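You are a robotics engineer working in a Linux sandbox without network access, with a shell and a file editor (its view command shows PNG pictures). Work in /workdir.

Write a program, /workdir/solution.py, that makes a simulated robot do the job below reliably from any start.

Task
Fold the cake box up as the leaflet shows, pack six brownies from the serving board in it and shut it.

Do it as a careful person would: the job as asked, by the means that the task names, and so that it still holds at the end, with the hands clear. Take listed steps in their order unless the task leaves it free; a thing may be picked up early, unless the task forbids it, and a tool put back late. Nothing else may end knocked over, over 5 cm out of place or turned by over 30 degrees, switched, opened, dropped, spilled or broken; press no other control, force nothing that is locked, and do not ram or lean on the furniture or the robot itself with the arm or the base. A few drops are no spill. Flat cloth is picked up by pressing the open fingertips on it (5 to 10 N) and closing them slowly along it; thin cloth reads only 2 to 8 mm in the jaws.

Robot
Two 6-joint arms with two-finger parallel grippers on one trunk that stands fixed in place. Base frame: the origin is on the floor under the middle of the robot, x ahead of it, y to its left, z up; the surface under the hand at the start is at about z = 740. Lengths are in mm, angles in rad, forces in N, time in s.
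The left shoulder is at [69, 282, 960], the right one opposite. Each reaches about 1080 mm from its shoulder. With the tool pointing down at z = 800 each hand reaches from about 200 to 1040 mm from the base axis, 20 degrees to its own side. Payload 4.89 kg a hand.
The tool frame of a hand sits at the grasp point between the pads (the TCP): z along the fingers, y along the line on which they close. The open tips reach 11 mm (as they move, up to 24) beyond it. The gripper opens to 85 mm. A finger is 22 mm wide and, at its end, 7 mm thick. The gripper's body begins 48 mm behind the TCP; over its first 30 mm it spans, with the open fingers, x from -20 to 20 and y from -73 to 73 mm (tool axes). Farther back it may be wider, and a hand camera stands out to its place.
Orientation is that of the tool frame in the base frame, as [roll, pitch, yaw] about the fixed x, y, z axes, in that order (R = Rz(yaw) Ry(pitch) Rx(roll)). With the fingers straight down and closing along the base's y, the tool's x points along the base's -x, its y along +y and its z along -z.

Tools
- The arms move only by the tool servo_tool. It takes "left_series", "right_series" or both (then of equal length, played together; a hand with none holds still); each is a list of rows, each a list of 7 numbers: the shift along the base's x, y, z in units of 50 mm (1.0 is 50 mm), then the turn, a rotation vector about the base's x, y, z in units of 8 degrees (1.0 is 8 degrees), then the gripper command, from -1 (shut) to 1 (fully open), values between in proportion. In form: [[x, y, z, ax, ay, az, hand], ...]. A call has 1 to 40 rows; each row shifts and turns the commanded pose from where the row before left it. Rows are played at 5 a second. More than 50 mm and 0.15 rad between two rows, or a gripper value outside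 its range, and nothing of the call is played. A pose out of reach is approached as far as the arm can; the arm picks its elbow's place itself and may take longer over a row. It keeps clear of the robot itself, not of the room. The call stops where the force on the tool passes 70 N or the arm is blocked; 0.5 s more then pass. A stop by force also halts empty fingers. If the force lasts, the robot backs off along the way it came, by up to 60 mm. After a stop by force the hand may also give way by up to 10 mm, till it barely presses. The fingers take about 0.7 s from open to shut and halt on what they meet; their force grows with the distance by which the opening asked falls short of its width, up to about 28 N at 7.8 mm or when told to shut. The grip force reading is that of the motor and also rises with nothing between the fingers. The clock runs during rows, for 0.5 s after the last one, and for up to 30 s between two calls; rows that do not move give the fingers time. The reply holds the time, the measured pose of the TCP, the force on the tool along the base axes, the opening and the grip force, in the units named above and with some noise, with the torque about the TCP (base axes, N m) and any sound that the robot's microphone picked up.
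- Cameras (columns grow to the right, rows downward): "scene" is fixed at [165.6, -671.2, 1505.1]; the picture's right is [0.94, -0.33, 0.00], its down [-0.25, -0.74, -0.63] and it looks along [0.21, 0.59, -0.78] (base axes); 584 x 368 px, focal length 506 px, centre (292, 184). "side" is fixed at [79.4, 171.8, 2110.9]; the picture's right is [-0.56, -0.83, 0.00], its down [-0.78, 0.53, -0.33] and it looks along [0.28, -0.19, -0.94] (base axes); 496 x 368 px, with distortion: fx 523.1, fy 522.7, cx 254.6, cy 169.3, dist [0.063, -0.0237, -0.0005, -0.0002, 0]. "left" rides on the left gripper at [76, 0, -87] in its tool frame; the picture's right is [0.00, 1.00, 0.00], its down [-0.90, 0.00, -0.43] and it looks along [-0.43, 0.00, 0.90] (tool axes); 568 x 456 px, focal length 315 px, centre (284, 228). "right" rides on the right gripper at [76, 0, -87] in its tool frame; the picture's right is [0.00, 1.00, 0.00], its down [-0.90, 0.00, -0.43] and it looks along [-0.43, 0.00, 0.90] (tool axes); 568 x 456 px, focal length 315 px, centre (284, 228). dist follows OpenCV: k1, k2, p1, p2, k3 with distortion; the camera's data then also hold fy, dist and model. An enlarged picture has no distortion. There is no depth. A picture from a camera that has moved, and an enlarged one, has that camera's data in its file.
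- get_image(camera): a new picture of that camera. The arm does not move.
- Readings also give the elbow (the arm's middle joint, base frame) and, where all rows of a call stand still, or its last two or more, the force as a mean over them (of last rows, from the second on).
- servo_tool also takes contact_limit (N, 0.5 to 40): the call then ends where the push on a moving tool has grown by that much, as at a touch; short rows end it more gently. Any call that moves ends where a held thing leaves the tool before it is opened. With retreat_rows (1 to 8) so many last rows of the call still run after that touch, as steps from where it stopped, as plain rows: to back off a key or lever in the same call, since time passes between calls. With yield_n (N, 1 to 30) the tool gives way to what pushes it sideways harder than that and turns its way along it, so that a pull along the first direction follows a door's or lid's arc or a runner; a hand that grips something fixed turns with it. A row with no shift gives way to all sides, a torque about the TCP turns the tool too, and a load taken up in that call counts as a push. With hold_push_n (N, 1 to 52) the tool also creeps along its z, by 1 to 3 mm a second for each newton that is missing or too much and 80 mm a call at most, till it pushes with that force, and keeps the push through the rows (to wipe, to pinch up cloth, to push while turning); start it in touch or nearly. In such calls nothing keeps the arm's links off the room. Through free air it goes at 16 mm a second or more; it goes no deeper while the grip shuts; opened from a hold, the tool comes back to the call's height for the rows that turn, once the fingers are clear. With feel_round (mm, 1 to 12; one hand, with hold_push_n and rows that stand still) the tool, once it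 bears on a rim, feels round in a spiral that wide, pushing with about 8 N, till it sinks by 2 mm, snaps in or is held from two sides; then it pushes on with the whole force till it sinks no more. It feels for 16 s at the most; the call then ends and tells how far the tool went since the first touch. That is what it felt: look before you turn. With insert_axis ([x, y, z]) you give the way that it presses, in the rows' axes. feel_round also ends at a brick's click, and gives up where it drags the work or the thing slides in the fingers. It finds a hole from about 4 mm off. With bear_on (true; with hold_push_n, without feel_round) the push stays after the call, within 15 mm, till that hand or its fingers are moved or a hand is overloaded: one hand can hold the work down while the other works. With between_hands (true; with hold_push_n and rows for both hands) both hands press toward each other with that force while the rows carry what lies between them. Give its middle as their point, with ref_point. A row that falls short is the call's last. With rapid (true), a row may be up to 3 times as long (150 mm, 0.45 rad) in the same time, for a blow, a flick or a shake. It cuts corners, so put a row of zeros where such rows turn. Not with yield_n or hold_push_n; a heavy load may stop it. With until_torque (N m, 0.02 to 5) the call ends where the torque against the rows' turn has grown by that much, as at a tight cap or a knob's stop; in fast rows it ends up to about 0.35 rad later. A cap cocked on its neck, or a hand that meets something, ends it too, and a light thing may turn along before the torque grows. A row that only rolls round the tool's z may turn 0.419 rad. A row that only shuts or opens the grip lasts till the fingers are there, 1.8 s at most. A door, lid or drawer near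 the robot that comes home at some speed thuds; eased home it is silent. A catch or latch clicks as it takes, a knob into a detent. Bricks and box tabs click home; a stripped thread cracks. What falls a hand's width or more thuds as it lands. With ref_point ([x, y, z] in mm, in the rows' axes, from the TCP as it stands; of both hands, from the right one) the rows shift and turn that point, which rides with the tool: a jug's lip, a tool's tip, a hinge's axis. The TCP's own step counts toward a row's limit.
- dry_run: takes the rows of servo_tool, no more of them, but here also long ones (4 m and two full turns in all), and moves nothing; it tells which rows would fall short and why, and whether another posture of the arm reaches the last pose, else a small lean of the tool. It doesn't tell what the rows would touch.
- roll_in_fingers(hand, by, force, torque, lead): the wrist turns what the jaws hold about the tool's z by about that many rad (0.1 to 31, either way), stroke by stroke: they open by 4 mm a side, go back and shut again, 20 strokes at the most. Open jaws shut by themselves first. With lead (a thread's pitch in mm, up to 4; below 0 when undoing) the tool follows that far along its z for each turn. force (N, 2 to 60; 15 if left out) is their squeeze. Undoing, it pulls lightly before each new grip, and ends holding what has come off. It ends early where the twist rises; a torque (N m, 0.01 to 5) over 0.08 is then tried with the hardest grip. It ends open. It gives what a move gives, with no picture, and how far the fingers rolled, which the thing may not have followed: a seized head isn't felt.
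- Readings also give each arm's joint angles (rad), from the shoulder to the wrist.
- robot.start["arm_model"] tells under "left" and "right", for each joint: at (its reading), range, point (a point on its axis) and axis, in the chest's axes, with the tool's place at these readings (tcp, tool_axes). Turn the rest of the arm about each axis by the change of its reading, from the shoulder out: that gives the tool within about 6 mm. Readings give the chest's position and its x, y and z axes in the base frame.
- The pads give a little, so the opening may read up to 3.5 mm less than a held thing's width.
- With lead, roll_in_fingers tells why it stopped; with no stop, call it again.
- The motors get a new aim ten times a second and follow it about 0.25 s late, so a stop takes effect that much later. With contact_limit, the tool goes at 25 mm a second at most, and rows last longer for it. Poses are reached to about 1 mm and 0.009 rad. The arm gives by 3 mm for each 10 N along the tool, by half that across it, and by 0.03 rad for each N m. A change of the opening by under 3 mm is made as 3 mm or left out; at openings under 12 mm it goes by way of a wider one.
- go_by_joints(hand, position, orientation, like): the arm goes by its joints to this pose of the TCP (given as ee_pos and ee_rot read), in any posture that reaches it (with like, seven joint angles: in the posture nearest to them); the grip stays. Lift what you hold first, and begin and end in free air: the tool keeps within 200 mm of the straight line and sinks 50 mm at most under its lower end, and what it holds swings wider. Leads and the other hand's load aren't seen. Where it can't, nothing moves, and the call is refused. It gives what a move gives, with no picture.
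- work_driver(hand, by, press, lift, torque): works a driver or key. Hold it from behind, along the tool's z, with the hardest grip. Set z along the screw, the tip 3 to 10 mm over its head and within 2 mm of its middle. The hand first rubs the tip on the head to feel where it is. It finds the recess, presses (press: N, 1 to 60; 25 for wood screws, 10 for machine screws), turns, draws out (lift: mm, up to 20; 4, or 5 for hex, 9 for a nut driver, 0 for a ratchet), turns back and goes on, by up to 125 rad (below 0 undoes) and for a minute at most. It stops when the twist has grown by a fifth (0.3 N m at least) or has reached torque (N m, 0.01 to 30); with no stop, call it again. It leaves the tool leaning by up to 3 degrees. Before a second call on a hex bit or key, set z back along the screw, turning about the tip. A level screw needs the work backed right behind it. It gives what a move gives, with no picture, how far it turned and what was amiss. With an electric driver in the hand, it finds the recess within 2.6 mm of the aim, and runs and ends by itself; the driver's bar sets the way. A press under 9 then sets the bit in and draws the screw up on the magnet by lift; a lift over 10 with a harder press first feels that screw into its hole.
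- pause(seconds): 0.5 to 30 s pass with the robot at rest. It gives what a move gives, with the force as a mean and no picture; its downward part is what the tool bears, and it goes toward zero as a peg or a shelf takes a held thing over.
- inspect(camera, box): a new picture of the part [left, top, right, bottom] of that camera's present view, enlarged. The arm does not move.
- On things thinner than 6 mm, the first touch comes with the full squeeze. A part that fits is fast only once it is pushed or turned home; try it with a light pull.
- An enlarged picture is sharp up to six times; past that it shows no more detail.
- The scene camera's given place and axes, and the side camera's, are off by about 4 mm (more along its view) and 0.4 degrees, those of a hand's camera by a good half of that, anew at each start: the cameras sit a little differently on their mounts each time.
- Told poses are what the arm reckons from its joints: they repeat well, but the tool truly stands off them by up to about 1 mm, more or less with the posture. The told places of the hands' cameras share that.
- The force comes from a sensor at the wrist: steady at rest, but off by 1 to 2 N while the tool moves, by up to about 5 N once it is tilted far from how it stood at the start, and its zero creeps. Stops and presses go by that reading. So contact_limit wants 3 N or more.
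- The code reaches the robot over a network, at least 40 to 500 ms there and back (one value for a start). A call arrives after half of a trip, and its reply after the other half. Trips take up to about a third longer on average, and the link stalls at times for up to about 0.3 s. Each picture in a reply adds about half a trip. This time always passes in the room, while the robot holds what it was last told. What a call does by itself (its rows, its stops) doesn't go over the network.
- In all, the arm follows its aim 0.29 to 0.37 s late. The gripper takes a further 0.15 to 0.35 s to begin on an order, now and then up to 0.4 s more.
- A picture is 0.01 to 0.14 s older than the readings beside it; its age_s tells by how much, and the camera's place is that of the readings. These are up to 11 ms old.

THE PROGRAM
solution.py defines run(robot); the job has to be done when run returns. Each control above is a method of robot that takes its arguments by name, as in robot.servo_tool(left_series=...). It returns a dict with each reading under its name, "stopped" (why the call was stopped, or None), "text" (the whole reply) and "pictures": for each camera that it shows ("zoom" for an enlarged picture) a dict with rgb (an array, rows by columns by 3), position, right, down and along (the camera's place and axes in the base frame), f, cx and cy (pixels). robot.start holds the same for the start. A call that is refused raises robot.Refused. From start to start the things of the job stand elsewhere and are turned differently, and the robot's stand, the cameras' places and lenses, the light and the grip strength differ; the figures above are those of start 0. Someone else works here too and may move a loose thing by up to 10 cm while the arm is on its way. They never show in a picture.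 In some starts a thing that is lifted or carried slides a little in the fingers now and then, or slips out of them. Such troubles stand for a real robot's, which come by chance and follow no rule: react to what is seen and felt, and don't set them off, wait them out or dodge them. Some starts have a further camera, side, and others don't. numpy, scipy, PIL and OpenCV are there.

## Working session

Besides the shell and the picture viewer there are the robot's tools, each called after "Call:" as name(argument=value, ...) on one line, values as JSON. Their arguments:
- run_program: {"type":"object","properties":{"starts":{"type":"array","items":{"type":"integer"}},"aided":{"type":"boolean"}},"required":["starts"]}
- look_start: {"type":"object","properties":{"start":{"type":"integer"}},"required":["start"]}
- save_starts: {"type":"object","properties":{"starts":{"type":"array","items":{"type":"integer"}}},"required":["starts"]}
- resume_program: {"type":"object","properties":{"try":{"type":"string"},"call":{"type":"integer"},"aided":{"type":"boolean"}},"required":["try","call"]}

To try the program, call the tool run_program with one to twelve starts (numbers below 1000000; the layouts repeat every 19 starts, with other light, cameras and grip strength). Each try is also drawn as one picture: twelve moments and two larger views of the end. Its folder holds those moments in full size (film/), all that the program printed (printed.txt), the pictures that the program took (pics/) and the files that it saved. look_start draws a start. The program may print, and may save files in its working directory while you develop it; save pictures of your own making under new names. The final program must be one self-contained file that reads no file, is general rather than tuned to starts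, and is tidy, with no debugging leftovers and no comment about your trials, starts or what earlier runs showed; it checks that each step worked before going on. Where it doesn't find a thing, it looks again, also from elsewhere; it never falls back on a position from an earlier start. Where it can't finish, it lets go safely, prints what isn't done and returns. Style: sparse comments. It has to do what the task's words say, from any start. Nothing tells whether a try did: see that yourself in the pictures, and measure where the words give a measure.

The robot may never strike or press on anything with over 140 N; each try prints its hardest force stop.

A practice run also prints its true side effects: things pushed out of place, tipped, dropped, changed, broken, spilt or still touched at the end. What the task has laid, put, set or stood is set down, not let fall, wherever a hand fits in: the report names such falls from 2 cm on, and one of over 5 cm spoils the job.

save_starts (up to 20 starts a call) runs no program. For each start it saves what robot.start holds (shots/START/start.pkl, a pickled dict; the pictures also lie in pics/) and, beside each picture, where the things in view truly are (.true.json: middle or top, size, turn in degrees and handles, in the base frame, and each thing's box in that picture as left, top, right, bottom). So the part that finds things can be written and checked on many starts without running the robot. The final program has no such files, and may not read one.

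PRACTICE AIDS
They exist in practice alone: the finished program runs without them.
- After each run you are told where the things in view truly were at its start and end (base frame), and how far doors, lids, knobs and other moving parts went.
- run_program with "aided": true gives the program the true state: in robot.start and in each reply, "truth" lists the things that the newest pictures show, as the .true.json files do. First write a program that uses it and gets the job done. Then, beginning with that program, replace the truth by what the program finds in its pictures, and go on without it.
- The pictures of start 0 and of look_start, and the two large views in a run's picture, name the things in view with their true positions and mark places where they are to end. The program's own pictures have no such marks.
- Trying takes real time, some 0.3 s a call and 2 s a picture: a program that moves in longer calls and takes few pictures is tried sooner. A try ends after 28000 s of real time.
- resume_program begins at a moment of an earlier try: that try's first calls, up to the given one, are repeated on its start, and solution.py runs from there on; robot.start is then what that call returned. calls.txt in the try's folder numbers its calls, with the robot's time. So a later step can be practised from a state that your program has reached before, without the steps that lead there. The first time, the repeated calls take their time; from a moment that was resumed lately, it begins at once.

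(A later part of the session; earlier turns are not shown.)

```bash
cd /workdir; ls; ls dev; wc dev/*.py
```

```text
dev
pics
runs
shots
solution.py
start0
cols.py
e1.py
e10.py
e11.py
e12.py
e13.py
e14.py
e15.py
e16.py
e17.py
e18.py
e19.py
e2.py
e3.py
e4.py
e5.py
e6.py
e7.py
e8.py
e9.py
kin.py
lib0.py
lib1.py
lib2.py
mk.sh
mock.py
mont.py
p1.py
rect.py
top.py
tv.py
   21    85  1546 dev/cols.py
   24    37   989 dev/e1.py
   14    43   840 dev/e10.py
   37   135  2254 dev/e11.py
   15    53   866 dev/e12.py
   26   106  1535 dev/e13.py
   17    43   977 dev/e14.py
   24    57  1325 dev/e15.py
   17    47  1211 dev/e16.py
   35   121  2525 dev/e17.py
   18    71  1306 dev/e18.py
   44   144  3364 dev/e19.py
   20    33  1047 dev/e2.py
   21    41  1148 dev/e3.py
   23    61  1186 dev/e4.py
   28    51  1295 dev/e5.py
   15    30   706 dev/e6.py
   20    42  1076 dev/e7.py
   18    49  1080 dev/e8.py
   16    37   791 dev/e9.py
   50   237  2639 dev/kin.py
  196   937 11585 dev/lib0.py
   64   202  3807 dev/lib1.py
   27    91  1610 dev/lib2.py
   38   134  2238 dev/mock.py
   11    40   626 dev/mont.py
  454  2612 21089 dev/p1.py
   21    55  1187 dev/rect.py
   25    77  1494 dev/top.py
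   15    66  1009 dev/tv.py
 1354  5737 74351 total
```

```bash
cd /workdir; cat dev/p1.py
```

```text
"""Fold the cake box as its leaflet shows, pack six brownies in it and shut it.

One hand holds the card down while the other folds. Card springs back, so each crease is
bent well past the angle at which it is to rest. Lengths are in mm, angles in degrees.
"""
import re

import cv2
import numpy as np
from scipy.optimize import least_squares
from scipy.spatial.transform import Rotation

TABLE = 740.0
NEAR, BACK, UP = np.eye(3)

# The blank in its own frame: x across, y toward the lid, z up from the table.
CARD = 3.0
SIDE_HINGE, SIDE_WIDTH = 81.3, 39.7
EAR_HINGE = 83.0
FRONT_HINGE, BACK_HINGE, WALL = -86.5, 86.6, 39.0
WING_HINGE, WING_WIDTH = 77.0, 31.5
LID_LENGTH, FLAP_WIDTH = 163.2, 30.2
FLAP_HINGE = BACK_HINGE + WALL + LID_LENGTH

BROWNIE, BROWNIE_HEIGHT = 38.0, 22.0
BOARD_LENGTH, BOARD_WIDTH, BOARD_HEIGHT = 440.0, 75.0, 8.0

# Half the breadth of a fingertip, measured across the line on which the fingers close.
FINGER = 11.0


class Stuck(Exception):
    """A step did not work out."""


def sin(angle):
    return np.sin(np.radians(angle))


def cos(angle):
    return np.cos(np.radians(angle))


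def polar(radius, angle):
    return radius * np.array([cos(angle), sin(angle)])


def bearing(vector):
    return np.degrees(np.arctan2(vector[1], vector[0]))


def wrap(angle, period=360):
    return (angle + period / 2) % period - period / 2


def unit(vector):
    return np.asarray(vector, float) / np.linalg.norm(vector)


def rotation(vector):
    return Rotation.from_rotvec(vector).as_matrix()


def tip_reach(opening):
    return np.interp(opening, [0, 20, 45, 65, 85], [23.7, 23.5, 21.5, 17.5, 11.0])


class Frame:
    """A frame on the table whose y points along `heading`; `side` = -1 mirrors its x."""

    def __init__(self, x, y, heading, side=1):
        self.origin, self.heading, self.side = np.array([x, y, TABLE]), heading, side
        self.axes = np.array([[side * sin(heading), cos(heading), 0],
                              [-side * cos(heading), sin(heading), 0], [0, 0, 1]])

    def shifted(self, dx, dy, turn=0):
        return Frame(*self.to_base([dx, dy, 0])[:2], self.heading + turn, self.side)

    def to_base(self, points):
        return np.asarray(points, float) @ self.axes.T + self.origin

    def from_base(self, points):
        return (np.asarray(points, float) - self.origin) @ self.axes

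    def pose(self, at, opening=0, lean=0, toward=BACK, camera=NEAR):
        """The hand with the middle of its fingertips at `at`, leaning to the side `toward`."""
        z = self.axes @ (-unit(toward) * sin(lean) - UP * cos(lean))
        y = unit(np.cross(z, self.axes @ camera))
        return self.to_base(at) - z * tip_reach(opening), np.c_[np.cross(y, z), y, z], opening

    def jaws(self, one, other):
        """The hand with the inner corners of its fingertips at two points (y, z)."""
        front, back = sorted((np.array(one, float), np.array(other, float)), key=lambda p: p[0])
        return self.pose([0, *(front + back) / 2], np.linalg.norm(back - front), -bearing(back - front))


# ---------------------------------------------------------------- arms


class Arm:
    """Kinematics and rough shape of one arm."""

    JOINTS = [0, 1, 3, 4, 5, 6]

    def __init__(self, model, chest):
        self.zero, self.limits, self.points, self.axes = (
            np.array(model[key], float)[self.JOINTS] for key in ("at", "range", "point", "axis"))
        self.points += chest
        self.axes /= np.linalg.norm(self.axes, axis=1, keepdims=True)
        self.tcp = np.add(model["tcp"], chest)
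        self.tool = Rotation.from_matrix(np.transpose(model["tool_axes"])).as_matrix()

    def forward(self, joints):
        turned, shift, points, axes = np.eye(3), np.zeros(3), [], []
        for point, axis, turn in zip(self.points, self.axes,
                                     rotation(self.axes * (joints - self.zero)[:, None])):
            points.append(turned @ point + shift)
            axes.append(turned @ axis)
            shift, turned = shift + turned @ (point - turn @ point), turned @ turn
        return turned @ self.tcp + shift, turned @ self.tool, np.array(points), np.array(axes)

    def inverse(self, joints, pose):
        """Joints for the pose, near the given ones, and their margin (rad; below 0: no reach)."""
        for _ in range(30):
            tcp, tool, points, axes = self.forward(joints)
            error = np.r_[pose[0] - tcp, 300 * Rotation.from_matrix(pose[1] @ tool.T).as_rotvec()]
            if np.linalg.norm(error) < 0.5:
                break
            jacobian = np.r_[np.cross(axes, tcp - points).T, 300 * axes.T]
            step = jacobian.T @ np.linalg.solve(jacobian @ jacobian.T + 25 * np.eye(6), error)
            joints = joints + step * min(1, 0.3 / np.abs(step).max())
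        else:
            return joints, -1.0
        wrist_radius = np.linalg.norm((points[4] - points[0])[:2])
        return joints, min(*(joints - self.limits[:, 0]), *(self.limits[:, 1] - joints),
                           abs(np.sin(joints[4])), (wrist_radius - 160) / 150)

    def capsules(self, joints, opening):
        tcp, tool, points, axes = self.forward(joints)
        tip, y, spread = tip_reach(opening), opening / 2, opening / 85
        hand = [((0, 0, -80), (0, 0, -270), 42), ((40, 0, -120), (80, 0, -100), 25),
                ((-43, 0, -92), (-43, 0, -110), 22)]
        for s in (-1, 1):
            hand += [((0, s * (y + 3), tip - 8), (0, s * (y + 5), tip - 42), 12),
                     ((0, s * (y + 5), tip - 45), (0, s * 20, -70), 19),
                     ((0, s * (y + 18), tip - 52), (0, s * (53 + 12 * spread), -62 - 22 * spread), 17)]
        out = axes[1] * np.sign(axes[1] @ (points[1] - points[0]))
        elbow = points[2] + out * ((points[1] - points[2]) @ out)
        down = axes[4] * np.sign(axes[4] @ (tcp - points[4]))
        links = [(points[4] - 15 * down, points[4] + 100 * down), (points[4], points[3] - 15 * out),
                 (points[3], points[2]), (points[2], elbow + 15 * out), (elbow, points[1])]
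        return (np.r_[np.array([part[:2] for part in hand]) @ tool.T + tcp, links],
                np.r_[[part[2] for part in hand], 45, 45, 45, 62, 60])


def clearance(one, other):
    """The smallest gap between two sets of capsules."""
    u, v = np.diff(one[0], axis=1), np.diff(other[0], axis=1).transpose(1, 0, 2)
    w = one[0][:, None, 0] - other[0][None, :, 0]
    uu, vv, uv, uw, vw = ((a * b).sum(-1) for a, b in ((u, u), (v, v), (u, v), (u, w), (v, w)))
    s = np.clip((uv * vw - uw * vv) / np.maximum(uu * vv - uv * uv, 1e-6), 0, 1)
    t = np.clip((uv * s + vw) / vv, 0, 1)
    s = np.clip((uv * t - uw) / uu, 0, 1)
    gap = np.linalg.norm(w + u * s[..., None] - v * t[..., None], axis=-1)
    return (gap - one[1][:, None] - other[1]).min()


class Hand:
    """One hand, moved through poses (TCP, tool axes, opening)."""

    def __init__(self, robot, name, readings):
        self.robot, self.name, self.readings = robot, name, readings
        self.arm = Arm(readings["arm_model"][name], readings["chest position"])
        self.aim = (*self.measured(), self.read("gripper_width").clip(0, 85))
        self.other, self.clicks, self.camera_error = None, 0, np.zeros(6)

    def read(self, key):
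        return np.array(self.readings[f"{self.name}_{key}"], float)

    def measured(self):
        return self.read("ee_pos"), Rotation.from_euler("xyz", self.read("ee_rot")).as_matrix()

    def joints(self):
        return self.read("joint angles")[Arm.JOINTS]

    def tip(self):
        tcp, tool = self.measured()
        return tcp + tool[:, 2] * tip_reach(self.aim[2])

    def force(self):
        self.readings.update(self.robot.pause(seconds=0.6))
        return self.read("mean force")

    def view(self):
        picture = self.robot.get_image(camera=self.name)["pictures"][self.name]
        return View(picture, self.camera_error)

    def offset(self, shift, opening=None):
        return self.aim[0] + shift, self.aim[1], self.aim[2] if opening is None else opening

    def path(self, poses, step):
        path = [self.aim]
        for tcp, tool, opening in poses:
            tcp0, tool0, opening0 = path[-1]
            turn = Rotation.from_matrix(tool @ tool0.T).as_rotvec()
            count = int(np.ceil(max(np.linalg.norm(tcp - tcp0) / step, np.linalg.norm(turn) / 0.13, 0.5)))
            path += [(tcp0 + k * (tcp - tcp0), rotation(k * turn) @ tool0, opening0 + k * (opening - opening0))
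                     for k in np.arange(1, count + 1) / count]
        return path[1:]

    def room(self, path):
        """The least joint margin along a path, and the least gap to the other arm."""
        other = self.other.arm.capsules(self.other.joints(), self.other.aim[2])
        joints, margins, gaps = self.joints(), [], []
        for pose in path:
            joints, margin = self.arm.inverse(joints, pose)
            margins.append(margin)
            gaps.append(clearance(self.arm.capsules(joints, pose[2]), other))
        return min(margins), min(gaps)

    def can(self, *poses):
        margin, gap = self.room(self.path(poses, 40))
        return margin > 0.1 and gap > 10

    def move(self, *poses, step=40, rest=0, **options):
        """Go through the poses, `step` mm a row. Tells whether a touch ended the move."""
        path = self.path(poses, step)
        margin, gap = self.room(path)
        if margin < 0 or gap < 0:
            raise Stuck(f"the {self.name} arm has no room for a move")
        path += path[-1:] * rest
        while path:
            rows = [[*(b[0] - a[0]) / 50, *Rotation.from_matrix(b[1] @ a[1].T).as_rotvec(degrees=True) / 8,
                     np.clip(b[2] / 42.5 - 1, -1, 1)] for a, b in zip([self.aim] + path, path[:40])]
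            reply = self.robot.servo_tool(**{self.name + "_series": np.array(rows).tolist()}, **options)
            self.readings.update(reply)
            self.clicks += "".join(re.findall(r"heard:.*", reply["text"])).count("click")
            if not reply["stopped"]:
                self.aim, path = path[len(rows) - 1], path[len(rows):]
                continue
            row = re.search(r"row (\d+)", reply["stopped"])
            done = min(int(row[1]), len(rows)) if row else len(rows)
            self.aim = (*self.measured(), path[done - 1][2])
            if "left the tool" in reply["stopped"]:
                path = self.path(path[done:], max(step, 5))
            elif "contact_limit" in options:
                return True
            else:
                raise Stuck(f"the {self.name} hand was stopped: {reply['stopped']}")
        return False

    def touch(self, pose):
        return self.move(pose, step=1.5, contact_limit=3)

    def press(self, force):
        self.move(self.aim, rest=5, hold_push_n=force, bear_on=True, insert_axis=[0, 0, -1])
        self.aim = (*self.measured(), self.aim[2])

    def let_go(self, shift=(0, 0, 0), step=8):
        """End a press. Its aim lay deeper than the hand, so the aim is taken anew in free air."""
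        self.move(self.offset(UP * 30), self.offset(UP * 36 + shift), step=step, rest=3)
        self.aim = (*self.measured(), self.aim[2])

    def travel(self, pose, height=0):
        """Go to a pose with the fingertips no lower than `height`, nor than at either end."""
        tips = [p[0] + p[1][:, 2] * tip_reach(p[2]) for p in (self.aim, pose)]
        level = max(TABLE + height, tips[0][2], tips[1][2])
        self.move(self.offset(UP * (level - tips[0][2])), (pose[0] + UP * (level - tips[1][2]), *pose[1:]),
                  pose, rest=1)


# ---------------------------------------------------------------- vision


class View:
    """A picture and its camera; `error` shifts and turns the camera in its own axes."""

    def __init__(self, picture, error=np.zeros(6)):
        self.picture = picture
        self.place(error)
        self.rgb = np.asarray(picture["rgb"], np.float32) + 2
        smooth = np.log(cv2.GaussianBlur(self.rgb, (0, 0), 1.0))
        self.hue, self.light = smooth[..., 2] - smooth[..., 0], smooth[..., 1]
        self.green = self.light - (smooth[..., 0] + smooth[..., 2]) / 2
        lit = self.light > np.percentile(self.light, 80) - 0.6
        self.wood_hue = np.percentile(self.hue[lit], 15) + 0.02
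        self.wood_light = np.median(self.light[lit & (self.hue < self.wood_hue + 0.08)])

    def place(self, error):
        told = np.transpose([self.picture[key] for key in ("right", "down", "along")])
        self.origin = self.picture["position"] + told @ error[:3]
        self.axes = told @ rotation(error[3:])

    def pixels(self, points):
        local = (points - self.origin) @ self.axes
        return (self.picture["f"] * local[..., :2] / np.maximum(local[..., 2:], 1)
                + [self.picture["cx"] - 0.5, self.picture["cy"] - 0.5])

    def points(self, pixels, z):
        """Where the pixels' rays meet the level z."""
        flat = (pixels - np.array([self.picture["cx"] - 0.5, self.picture["cy"] - 0.5])) / self.picture["f"]
        rays = flat @ self.axes[:, :2].T + self.axes[:, 2]
        return self.origin + rays * ((z - self.origin[2]) / rays[..., 2])[..., None]

    def sample(self, image, points):
        pixels = self.pixels(points).astype(np.float32)
        return cv2.remap(image, pixels[..., 0], pixels[..., 1], cv2.INTER_LINEAR, borderValue=[np.nan] * 4)

    def card_map(self):
        """1 on card, which is paler in hue than the wood, 0 on wood, NaN where it is dark."""
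        card = np.clip((self.hue - self.wood_hue) / 0.26, 0, 1)
        return np.where(self.light > self.wood_light - 0.7, card, np.nan).astype(np.float32)

    def brownie_map(self):
        return ((self.light < self.wood_light - 0.5) & (self.hue < self.wood_hue + 0.25)
                & (self.green < np.median(self.green) - 0.07))


def outline(*corners, z=CARD, sides=(1, -1)):
    """Points and outward normals along a line that has the card on its left, and its mirror image."""
    rows = []
    for a, b in zip(np.array(corners, float), np.array(corners[1:], float)):
        along, length = unit(b - a), np.linalg.norm(b - a)
        for t in np.arange(2 + (length - 4) % 4 / 2, length - 1.9, 4):
            x, y = a + along * t
            rows += [(s * x, y, z, s * along[1], -along[0], 0) for s in sides]
    return np.array(rows)


def side_outline(s):
    return outline((84.7, -133.5), (109, -133.5), (119.5, -113.5), (119.5, -83), (121, -83), (121, 83),
                   (119.5, 83), (119.5, 108), (109, 128), (84.7, 128), sides=[s])


def wing_outline(s):
    return outline((85, 133.1), (93, 139.6), (101, 149.6), (108.5, 163.6), (108.5, 270), (77, 282), sides=[s])


FRONT = outline((0, -169.5), (28, -169.5), (31, -172.5), (59, -172.5), (62, -169.5), (76.5, -169.5),
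                (79.5, -132.3))
SLOTS = np.r_[outline((27, -77.3), (63.5, -77.3)), outline((63.5, -81.7), (27, -81.7))]
BACK_WALL = outline((83, 96), (83, 125.6))
FLAP = outline((72, 288.8), (61, 319), (0, 319))
LID = np.r_[wing_outline(1), wing_outline(-1), FLAP]
BLANK = np.r_[FRONT, side_outline(1), side_outline(-1), LID]
RIM = outline((0, -88), (80.9, -88), (80.9, 80), z=41.5)


def search(views, edges, frame, radius, turns):
    """The frame, within `radius` of the given one, in which level edges match the pictures best."""
    cell, middle = 4.0, edges[:, :3].mean(0)
    arm = int(np.linalg.norm(edges[:, :3] - middle, axis=1).max() / cell) + 5
    half = int(radius / cell) + arm
    centre = frame.to_base(middle)
    grid = centre + cell * np.dstack([*np.mgrid[-half:half + 1, -half:half + 1], np.zeros((2 * half + 1,) * 2)])
    maps = np.array([view.sample(view.card_map(), grid) for view in views]) - 0.5
    card = (np.nansum(maps, 0) / np.maximum(np.isfinite(maps).sum(0), 1)).astype(np.float32)
    best = (-1, frame)
    for turn in turns:
        axes = frame.shifted(0, 0, turn).axes
        kernel = np.zeros((2 * arm + 1,) * 2, np.float32)
        for out in (-11, -5, 5, 11):
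            cells = np.rint((edges[:, :3] + out * edges[:, 3:] - middle) @ axes.T / cell).astype(int) + arm
            np.add.at(kernel, (cells[:, 0], cells[:, 1]), -np.sign(out) / (2 * len(edges)))
        score = cv2.filter2D(card, -1, kernel)[arm:-arm, arm:-arm]
        if score.max() > best[0]:
            found = grid[arm:-arm, arm:-arm][np.unravel_index(score.argmax(), score.shape)] - axes @ middle
            best = (score.max(), Frame(*found[:2], frame.heading + turn, frame.side))
    return best


def find_edges(view, frame, edges, reach):
    """Which edge points show a step from card to wood within `reach`, and at which pixels."""
    offsets = np.arange(-reach - 2, reach + 2.1, 0.5)
    points, normals = frame.to_base(edges[:, :3]), edges[:, 3:] @ frame.axes.T
    lines = points[:, None] + normals[:, None] * offsets[:, None]
    rgb = np.mean([view.sample(view.rgb, lines + t * np.cross(UP, normals)[:, None])
                   for t in (-1.5, -0.5, 0.5, 1.5)], 0)
    red = rgb[..., 0]
    pale = (rgb[..., 2] * np.exp(-view.wood_hue) - red) / 0.33
    inside = sum(pale[:, k:k - 8] for k in range(4)) / 4
    outside = sum(pale[:, k + 5:pale.shape[1] + k - 3] for k in range(4)) / 4
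    level = red[:, 1:-7]
    plausible = ((inside > 0.55 * level) & (inside < 1.6 * level) & (outside < 0.5 * level)
                 & (red[:, 7:-1] > 0.25 * level) & (level > 0.55 * np.exp(view.wood_light)))
    step = np.nan_to_num(inside - outside)
    peak = np.where(plausible, step, 0).argmax(1).clip(1, step.shape[1] - 2)
    rows = np.arange(len(edges))
    before, top, after = (step[rows, peak + k] for k in (-1, 0, 1))
    found = plausible[rows, peak] & (top > 0.45 * level[rows, peak]) & (top >= np.maximum(before, after))
    at = offsets[peak + 4] + 0.25 * (after - before) / np.maximum(2 * top - before - after, 1e-3)
    return found, view.pixels(points + normals * at[:, None])[found]


def fit(views, frame, edges, calibrate=False):
    """Refine a frame on the edges in the views of one camera, with that camera's error if asked.

    Returns the frame, the error and which edge points were seen in their place.
    """
    error = np.zeros(6)

    def misfit(values, matches):
        moved, parts = frame.shifted(*values[:3]), []
        for view, (found, pixels) in zip(views, matches):
            if calibrate:
                view.place(values[3:])
            seen = moved.from_base(view.points(pixels, TABLE + edges[found, 2]))
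            parts.append(((seen - edges[found, :3]) * edges[found, 3:]).sum(1))
        prior = np.r_[values[:3] / 100, values[3:] / np.repeat([3, 0.005], 3)[:len(values) - 3]]
        return np.concatenate(parts + [prior])

    for reach in (12, 6, 3):
        matches = [find_edges(view, frame, edges, reach) for view in views]
        values = least_squares(misfit, np.r_[0, 0, 0, error if calibrate else []], args=(matches,),
                               loss="cauchy", f_scale=reach / 4, x_scale="jac").x
        misfit(values, matches)
        frame, error = frame.shifted(*values[:3]), values[3:] if calibrate else error
    return frame, error, np.any([find_edges(view, frame, edges, 2)[0] for view in views], 0)


def firmness(edges, seen):
    """How many of the seen edge points' worth fix a frame in its worst direction."""
    points, normals = edges[seen, :3] - edges[:, :3].mean(0), edges[seen, 3:]
    rows = np.c_[normals[:, :2], np.cross(points, normals)[:, 2] / 60]
    return np.linalg.eigvalsh(rows.T @ rows)[0]


def brownie_corners(x, y, z, heading):
    return Frame(x, y, heading).to_base([(a * BROWNIE / 2, b * BROWNIE / 2, z + c * BROWNIE_HEIGHT)
                                         for a in (-1, 1) for b in (-1, 1) for c in (0, 1)])


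def find_brownies(view, floor, mask=None):
    """Frames of the brownies in a view, fitted to their outlines; `floor` gives the level under a point."""
    mask = (view.brownie_map() if mask is None else mask).astype(np.uint8)
    mask = cv2.morphologyEx(cv2.morphologyEx(mask, cv2.MORPH_CLOSE, np.ones((3, 3))), cv2.MORPH_OPEN, np.ones((5, 5)))
    directions, found = polar(1, np.arange(0, 360, 10)), []
    for contour in cv2.findContours(mask, cv2.RETR_EXTERNAL, cv2.CHAIN_APPROX_NONE)[0]:
        pixels = contour[:, 0].astype(float)
        middle = view.points(pixels.mean(0), TABLE + 15)
        scale = (middle - view.origin) @ view.axes[:, 2] / view.picture["f"]
        if not (scale > 0 and 0.5 < cv2.contourArea(contour) * (scale / BROWNIE) ** 2 < 3):
            continue
        z, extent = floor(middle), (pixels @ directions).max(0)

        def misfit(values):
            corners = view.pixels(brownie_corners(*values[:2], z, values[2]))
            return ((corners @ directions).max(0) - extent) * scale - values[3]

        best = min((least_squares(misfit, [*middle[:2], turn, 0], loss="soft_l1") for turn in (0, 30, 60)),
                   key=lambda result: result.cost)
        if best.fun.std() < 1 + scale / 2 and abs(best.x[3]) < 2 + 1.5 * scale:
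            found.append(Frame(*best.x[:3]))
    return found
```

```bash
cd /workdir/dev; cat lib1.py; echo ------; cat lib2.py; for f in e9 e11 e14; do echo "------ $f"; cat $f.py; done
```

```text
DOWN=[0,0,-1]; NEAR=[1,0,0]
def holder(b,F,h,p,d,n=45,deg=33):
    z=lean(deg,d); d=unit(d); x=[abs(d[1]),-d[0]*np.sign(d[1]),0]
    b.go(**{h:[F.tip([p[0],p[1],70],z,x,0),F.tip([p[0],p[1],12],z,x,0)]})
    b.go(**{h:F.tip([p[0],p[1],-2],z,x,0)},contact_limit=3,step=1.5)
    b.go(**{h:b.cmd[h]},hold=5,hold_push_n=n,bear_on=True,insert_axis=[0,0,-1]); refresh(b,F)
def rise(b,h,dz=80):
    p,R=b.cmd[h]; b.go(**{h:[(p+A([0,0,15]),R),(p+A([0,0,dz+15]),R)]},step=20,hold=2); b.cmd[h]=b.pose(h)
def refresh(b,F):
    c,B=b.box(); F.c=c; F.B=B.copy(); F.B[:,0]*=F.sx
def fold_flat(b,F,h,hinge,out,L,x=NEAR,off=11,over=147):
    hinge=A(hinge,float); out=A(out,float); z0=0
    at=lambda r,zz: F.tip(hinge+out*(r+off)+A([0,0,z0+zz]),DOWN,x,0)
    b.go(**{h:[at(L+7,70),at(L+7,5)]}); f0=meanf(b,h)
    r=b.go(**{h:at(L+7,-6)},contact_limit=3,step=1.5); z0=F.loc(b,h)[2]; f1=0; low=0
    if r['stopped']:
        b.go(**{h:[at(L+7,0.3),at(L+2,0.3),at(L-10,0)]},step=3); f1=F.B.T@(meanf(b,h)-f0)
        b.go(**{h:[at(L*cd(t)-11,L*sd(t)) for t in (6,12,18,24)]+[at(L+6,L*.45),at(L+6,0.3)]},step=4)
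        b.go(**{h:[at(L+1,0),at(L-7,-1.5)]+[at(L*cd(t)-7*min(1,(90-t)/50),L*(sd(t)-sd(6))-1.5) for t in range(12,64,6)]+[at(0,L*.68)]},step=3)
    else:
        z0=0
        b.go(**{h:[at(L+1,-5),at(L-6,-5)]+[at(L*cd(t)-7*min(1,(90-t)/50),L*sd(t)-5) for t in range(6,64,6)]+[at(0,L*.68)]},step=3)
    f2=F.B.T@(meanf(b,h)-f0)
    k=L/39.7; refresh(b,F)
    way=[w for w,a in ((at(-10*k,27*k),107),(at(-21*k,26*k),130),(at(-27*k,19*k),140),(at(-28*k,13*k),147),(at(-28*k,5*k),158)) if a<=over]
    b.go(**{h:way},step=3); f3=F.B.T@(meanf(b,h)-f0)
    b.go(**{h:way[::-1][1:]+[at(10,28*k),at(20,30*k),at(20,70)]},step=6)
    print('fold z0 %.1f'%z0,f1,f2,f3)
def ear(b,F,h,s,e,top=160,zt=12):
    H=A([s*83,e*83.,zt]); way=[]
    for a in list(range(-30,top,20))+[top]:
        u=A([-s*sd(a),e*cd(a),0]); n=A([s*cd(a),e*sd(a),0])
        way.append(H+28*u+(1.5+11*abs(n[0])+8*abs(n[1]))*n)
    T=lambda p:F.tip(p,DOWN,NEAR,0)
    way=[A([s*135,e*92.,zt]),A([s*125,e*104.,zt])]+way[1:]
    b.go(**{h:[T(way[0]+[0,0,58]),T(way[0])]}); f0=meanf(b,h)
    b.go(**{h:[T(p) for p in way[1:]]},step=6); f=F.B.T@(meanf(b,h)-f0)
    back=[p for p in way[::-1] if (p[1]-H[1])*e<16][:7]
    b.go(**{h:[T(p) for p in back]+[T(back[-1]+[0,0,58])]},step=10)
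    print('ear',s,e,f)
def state(b,tag,cams=('side','scene')): return show(b,tag,cams)
def tracer(F,hands):
    def log(b):
        bx=b.parts['cake box']; d=b.angles()
        print(' ',b.n,F.B.T[:2,:2]@(A(bx['centre'][:2])-F.c[:2]),bx['yaw'],bx['tilt'],' '.join('%s%s'%(F.loc(b,h),F.B.T@b.force(h)) for h in hands),' '.join(''.join(SH[w] for w in k.split())+'=%.0f'%v for k,v in sorted(d.items()) if abs(v)>0.5))
    return log

def drag(b,F,h,p,shift,deg,n=12):
    T=lambda z:F.tip([p[0],p[1],z],DOWN,NEAR,85,tip=11)
    b.go(**{h:[T(60),T(10)]}); b.go(**{h:T(-2)},contact_limit=3,step=1.5)
    b.go(**{h:b.cmd[h]},hold=3,hold_push_n=n)
    q,R=b.cmd[h]; Q=rot([0,0,1],deg)
    b.go(**{h:(F.c+Q@(q-F.c)+shift,Q@R)},step=5,turn=0.03,hold_push_n=n)
    print('drag',b.force(h),b.last[h+'_gripper_width']); rise(b,h); refresh(b,F); print(b.parts['cake box'])

def nudge(b,F,h,s,y):
    at=lambda r,zz: F.tip([s*(81.3+r+11),y,zz],DOWN,NEAR,0)
    b.go(**{h:[at(20,70),at(20,27)]}); b.go(**{h:[at(-2,27),at(15,27),at(15,70)]},step=6)

def chain(b):
    P=b.parts; g=lambda k:P['cake box '+k]['now'] if 'cake box '+k in P and P['cake box '+k]['n']==b.n else np.nan
    return ' '.join('%s=%.0f'%(k[:1]+k.split()[-1][:1],g(k)) for k in ('front wall','wall top','inner wall','left front ear','right front ear','left side','right side') if g(k)==g(k))
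def uz(F,u,z,lam=0,w=0,off=0):
    return F.tip([0,-86.5-u-off*cd(lam),z-off*sd(lam)],lean(lam,[0,-1]),NEAR,w,tip=tip_reach(w))
------
Z0={}
def refresh(b,F):
    c,B=b.box(); F.B=B.copy(); F.B[:,0]*=F.sx; F.c=c+F.B[:,1]*86.6*(cd(b.parts['cake box']['tilt'])-1)
def lift(b,F,h,hinge,out,L,x=NEAR,tail=(),off=11):
    hinge=A(hinge,float); out=A(out,float); z0=0; dr=0
    at=lambda r,zz: F.tip(hinge+out*(r+dr+off)+A([0,0,z0+zz]),DOWN,x,0)
    b.go(**{h:[at(L+8,70),at(L+8,5)]}); f0=meanf(b,h)
    r=b.go(**{h:at(L+8,-5)},contact_limit=3,step=1.5)
    if r['stopped']: z0=Z0[h]=F.loc(b,h)[2]; low=0.3
    else: z0=Z0.get(h,0); low=-5
    b.go(**{h:at(L+8,max(low,1) if low<0 else .5)})
    r=b.go(**{h:at(L-12,1 if low<0 else .5)},contact_limit=4,step=1.5)
    f=(meanf(b,h)-f0)@(F.B@out); dr=(F.loc(b,h)-hinge)@out-off-L
    print('edge %.1f f %.1f'%(dr,f),r['stopped'] is not None)
    if low<0:
        b.go(**{h:at(L+2,1)}); r=b.go(**{h:at(L+2,-5)},contact_limit=3,step=1.5)
        if r['stopped']: z0=F.loc(b,h)[2]; low=0.3
    k=L/39.7
    b.go(**{h:[at(L,low),at(L-10,low-0.3)]},step=3); f1=F.B.T@(meanf(b,h)-f0)
    b.go(**{h:[at(L*cd(t)-11,L*sd(t)) for t in (6,12,18,24)]+[at(L+6,L*.45),at(L+6,0.6)]},step=4); s1=b.angles()
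    b.go(**{h:[at(L+1,0.5),at(L-7,0)]+[at(L*cd(t)-7*min(1,(90-t)/50),L*(sd(t)-sd(6))-1.5) for t in range(12,64,6)]+[at(0,L*.68)]},step=3)
    f2=F.B.T@(meanf(b,h)-f0); s2=b.angles()
    way=[at(*w) for w in tail]
    b.go(**{h:way},step=3); f3=F.B.T@(meanf(b,h)-f0); s3=b.angles()
    b.go(**{h:way[::-1][1:]+[at(10,28*k),at(25,30*k),at(25,70)]},step=6); s4=b.angles()
    key=max(s3,key=lambda n:s3[n]-s1.get(n,999))
    print('lift z0 %.1f low %.1f'%(z0,low),f1,f2,f3,key,[s.get(key) for s in (s1,s2,s3,s4)])
------ e9
def run(robot):
    b=Bot(robot); F=W(b); a,h=F.A,F.Bh
    b.go(**{h:F.tip([0,100,150],DOWN,NEAR,0),a:F.tip([-140,-100,150],DOWN,NEAR,0)}); b.pic(a)
    drag(b,F,h,[0,40],A([-32,45,0]),10)
    for s in (-1,1):
        holder(b,F,h,[-42*s,30],[-0.3*s,0.9],n=50)
        fold_flat(b,F,a,[81.3*s,-15,0],[s,0,0],39.7)
        state(b,'side',[a]); b.go(**{a:F.tip([100*s,-120,100],DOWN,NEAR,0)}); rise(b,h)
    b.go(**{h:F.tip([-100,150,120],DOWN,NEAR,0)})
    holder(b,F,a,[0,-45],[0,-1],n=25)
    for s in (-1,1): ear(b,F,h,s,1); state(b,'ear',[h])
    rise(b,a); b.go(**{a:F.tip([100,-150,120],DOWN,NEAR,0)})
    holder(b,F,h,[0,50],[0,1],n=40)
    for s in (1,-1): ear(b,F,a,s,-1); nudge(b,F,a,s,-50); state(b,'ear',[a])
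    b.go(**{a:F.tip([0,-150,120],DOWN,NEAR,0)})
    state(b,'end',[a])
------ e11
def chain(b):
    P=b.parts; g=lambda k:P['cake box '+k]['now'] if 'cake box '+k in P and P['cake box '+k]['n']==b.n else np.nan
    return ' '.join('%s=%.0f'%(k[:1]+k.split()[-1][:1],g(k)) for k in ('front wall','wall top','inner wall','left front ear','right front ear','left side','right side') if g(k)==g(k))
def uz(F,u,z,lam=0,w=0,off=0):
    """pose: point `off` inward of the tip centre is at (u,z)"""
    return F.tip([0,-86.5-u-off*cd(lam),z-off*sd(lam)],lean(lam,[0,-1]),NEAR,w,tip=tip_reach(w))
def run(robot):
    b=Bot(robot); F=W(b); a,h=F.A,F.Bh
    at=lambda u,zz,lam=0: F.tip([0,-86.5-u-11*cd(lam),zz-11*sd(lam)],lean(lam,[0,-1]),[0,1,0],0)
    b.go(**{a:[at(90,60),at(90,5)]}); f0=meanf(b,a)
    b.go(**{a:at(90,-6)},contact_limit=3,step=1.5); z0=F.loc(b,a)[2]
    def rep(t):
        f=F.B.T@(meanf(b,a)-f0); q=F.loc(b,a)
        print(t,'u%.1f z%.1f w%.0f f%s'%(-q[1]-86.5,q[2]-z0,b.last[a+'_gripper_width'],f),chain(b))
    b.go(**{a:[at(90,z0+.3),at(83-7,z0)]+[at((76-6*t/40)*cd(t),z0+(76-6*t/40)*sd(t)) for t in range(5,41,5)]+[at(92,48),at(90,z0+1)]},step=4); rep('st1')
    b.pic('side')
    for u,z in [(78,3),(70,13),(58,22),(40,28),(25,27),(14,22)]:
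        b.go(**{a:at(u,z0+z)},step=4); rep((u,z))
    b.go(**{a:[at(25,z0+27),at(55,z0+27),at(55,z0+0.3)]},step=8); rep('rel')
    L=40.5
    for t in (0,12,24,36,48,60,75):
        b.go(**{a:at(L*cd(t)-7*min(1,(90-t)/50),z0+L*sd(t)-1.5-4*t/60)},step=4); rep(t)
    b.go(**{a:[at(50,z0+34),at(90,z0+90)]},step=8); rep('rel')
    def po(P,O):
        d=A(O,float)-P; w=np.linalg.norm(d); l=np.degrees(np.arctan2(-d[1],d[0]))
        return uz(F,P[0],z0+P[1],l,w,w/2)
    oo=lambda O,l,w:po(A(O)+w*A([-cd(l),sd(l)]),O)
    b.go(**{a:oo((85,60),50,84)},hold=3)
    for O in [(45,16),(22,22),(10,26)]:
        b.go(**{a:oo(O,50,84)},step=5); rep(O)
    for P,O in [((-22,62),(10,26)),((-22,50),(9,26)),((-24,40),(6,24)),((-25,31),(3,20)),((-22,22),(2,17)),((-15,15),(1.5,14)),((-8,14),(1,14))]:
        b.go(**{a:po(P,O)},step=3,hold=3); rep(P)
        t=b.reply['text']
        if 'click' in t or 'sound' in t: print(t[-300:])
    b.go(**{a:uz(F,-3.4,z0+14,0,30)},hold=3); rep('open')
    b.go(**{a:uz(F,-3.4,z0+90,0,30)},hold=3); rep('up')
    b.pic('side'); b.pic(a); b.pic(h)
------ e14
def run(robot):
    b=Bot(robot); F=W(b); a,h=F.A,F.Bh
    z0=-0.2; f0=meanf(b,a)
    def rep(t):
        f=F.B.T@(meanf(b,a)-f0); q=F.loc(b,a,tip_reach(b.last[a+'_gripper_width']))
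        print(t,'u%.1f z%.1f w%.0f g%.0f f%s'%(-q[1]-86.5,q[2]-z0,b.last[a+'_gripper_width'],b.last[a+'_grasp_force'],f),chain(b))
    def po(P,O):
        d=A(O,float)-P; w=np.linalg.norm(d); l=np.degrees(np.arctan2(-d[1],d[0]))
        return uz(F,P[0],z0+P[1],l,w,w/2)
    oo=lambda O,l,w:po(A(O)+w*A([-cd(l),sd(l)]),O)
    b.go(**{a:oo((85,60),50,84)},hold=3)
    b.go(**{a:[oo(O,50,84) for O in [(45,16),(22,22),(3,26)]]},step=5); rep('O')
    for P,O in [((-21,61),(3,26)),((-27,50),(3,24)),((-31,40),(3,22)),((-31,30),(2,18)),((-28,21),(1,14)),((-23,12),(1,10)),((-18,7),(1,7)),((-10,6),(1,6)),((-4,6),(-3,6))]:
        b.go(**{a:po(P,O)},step=3,hold=3); rep(P)
    b.go(**{a:uz(F,-3.5,z0+6,0,30)},hold=3); rep('open')
    b.go(**{a:uz(F,-3.4,z0+90,0,30)},hold=3); rep('up')
    b.pic(h)
```

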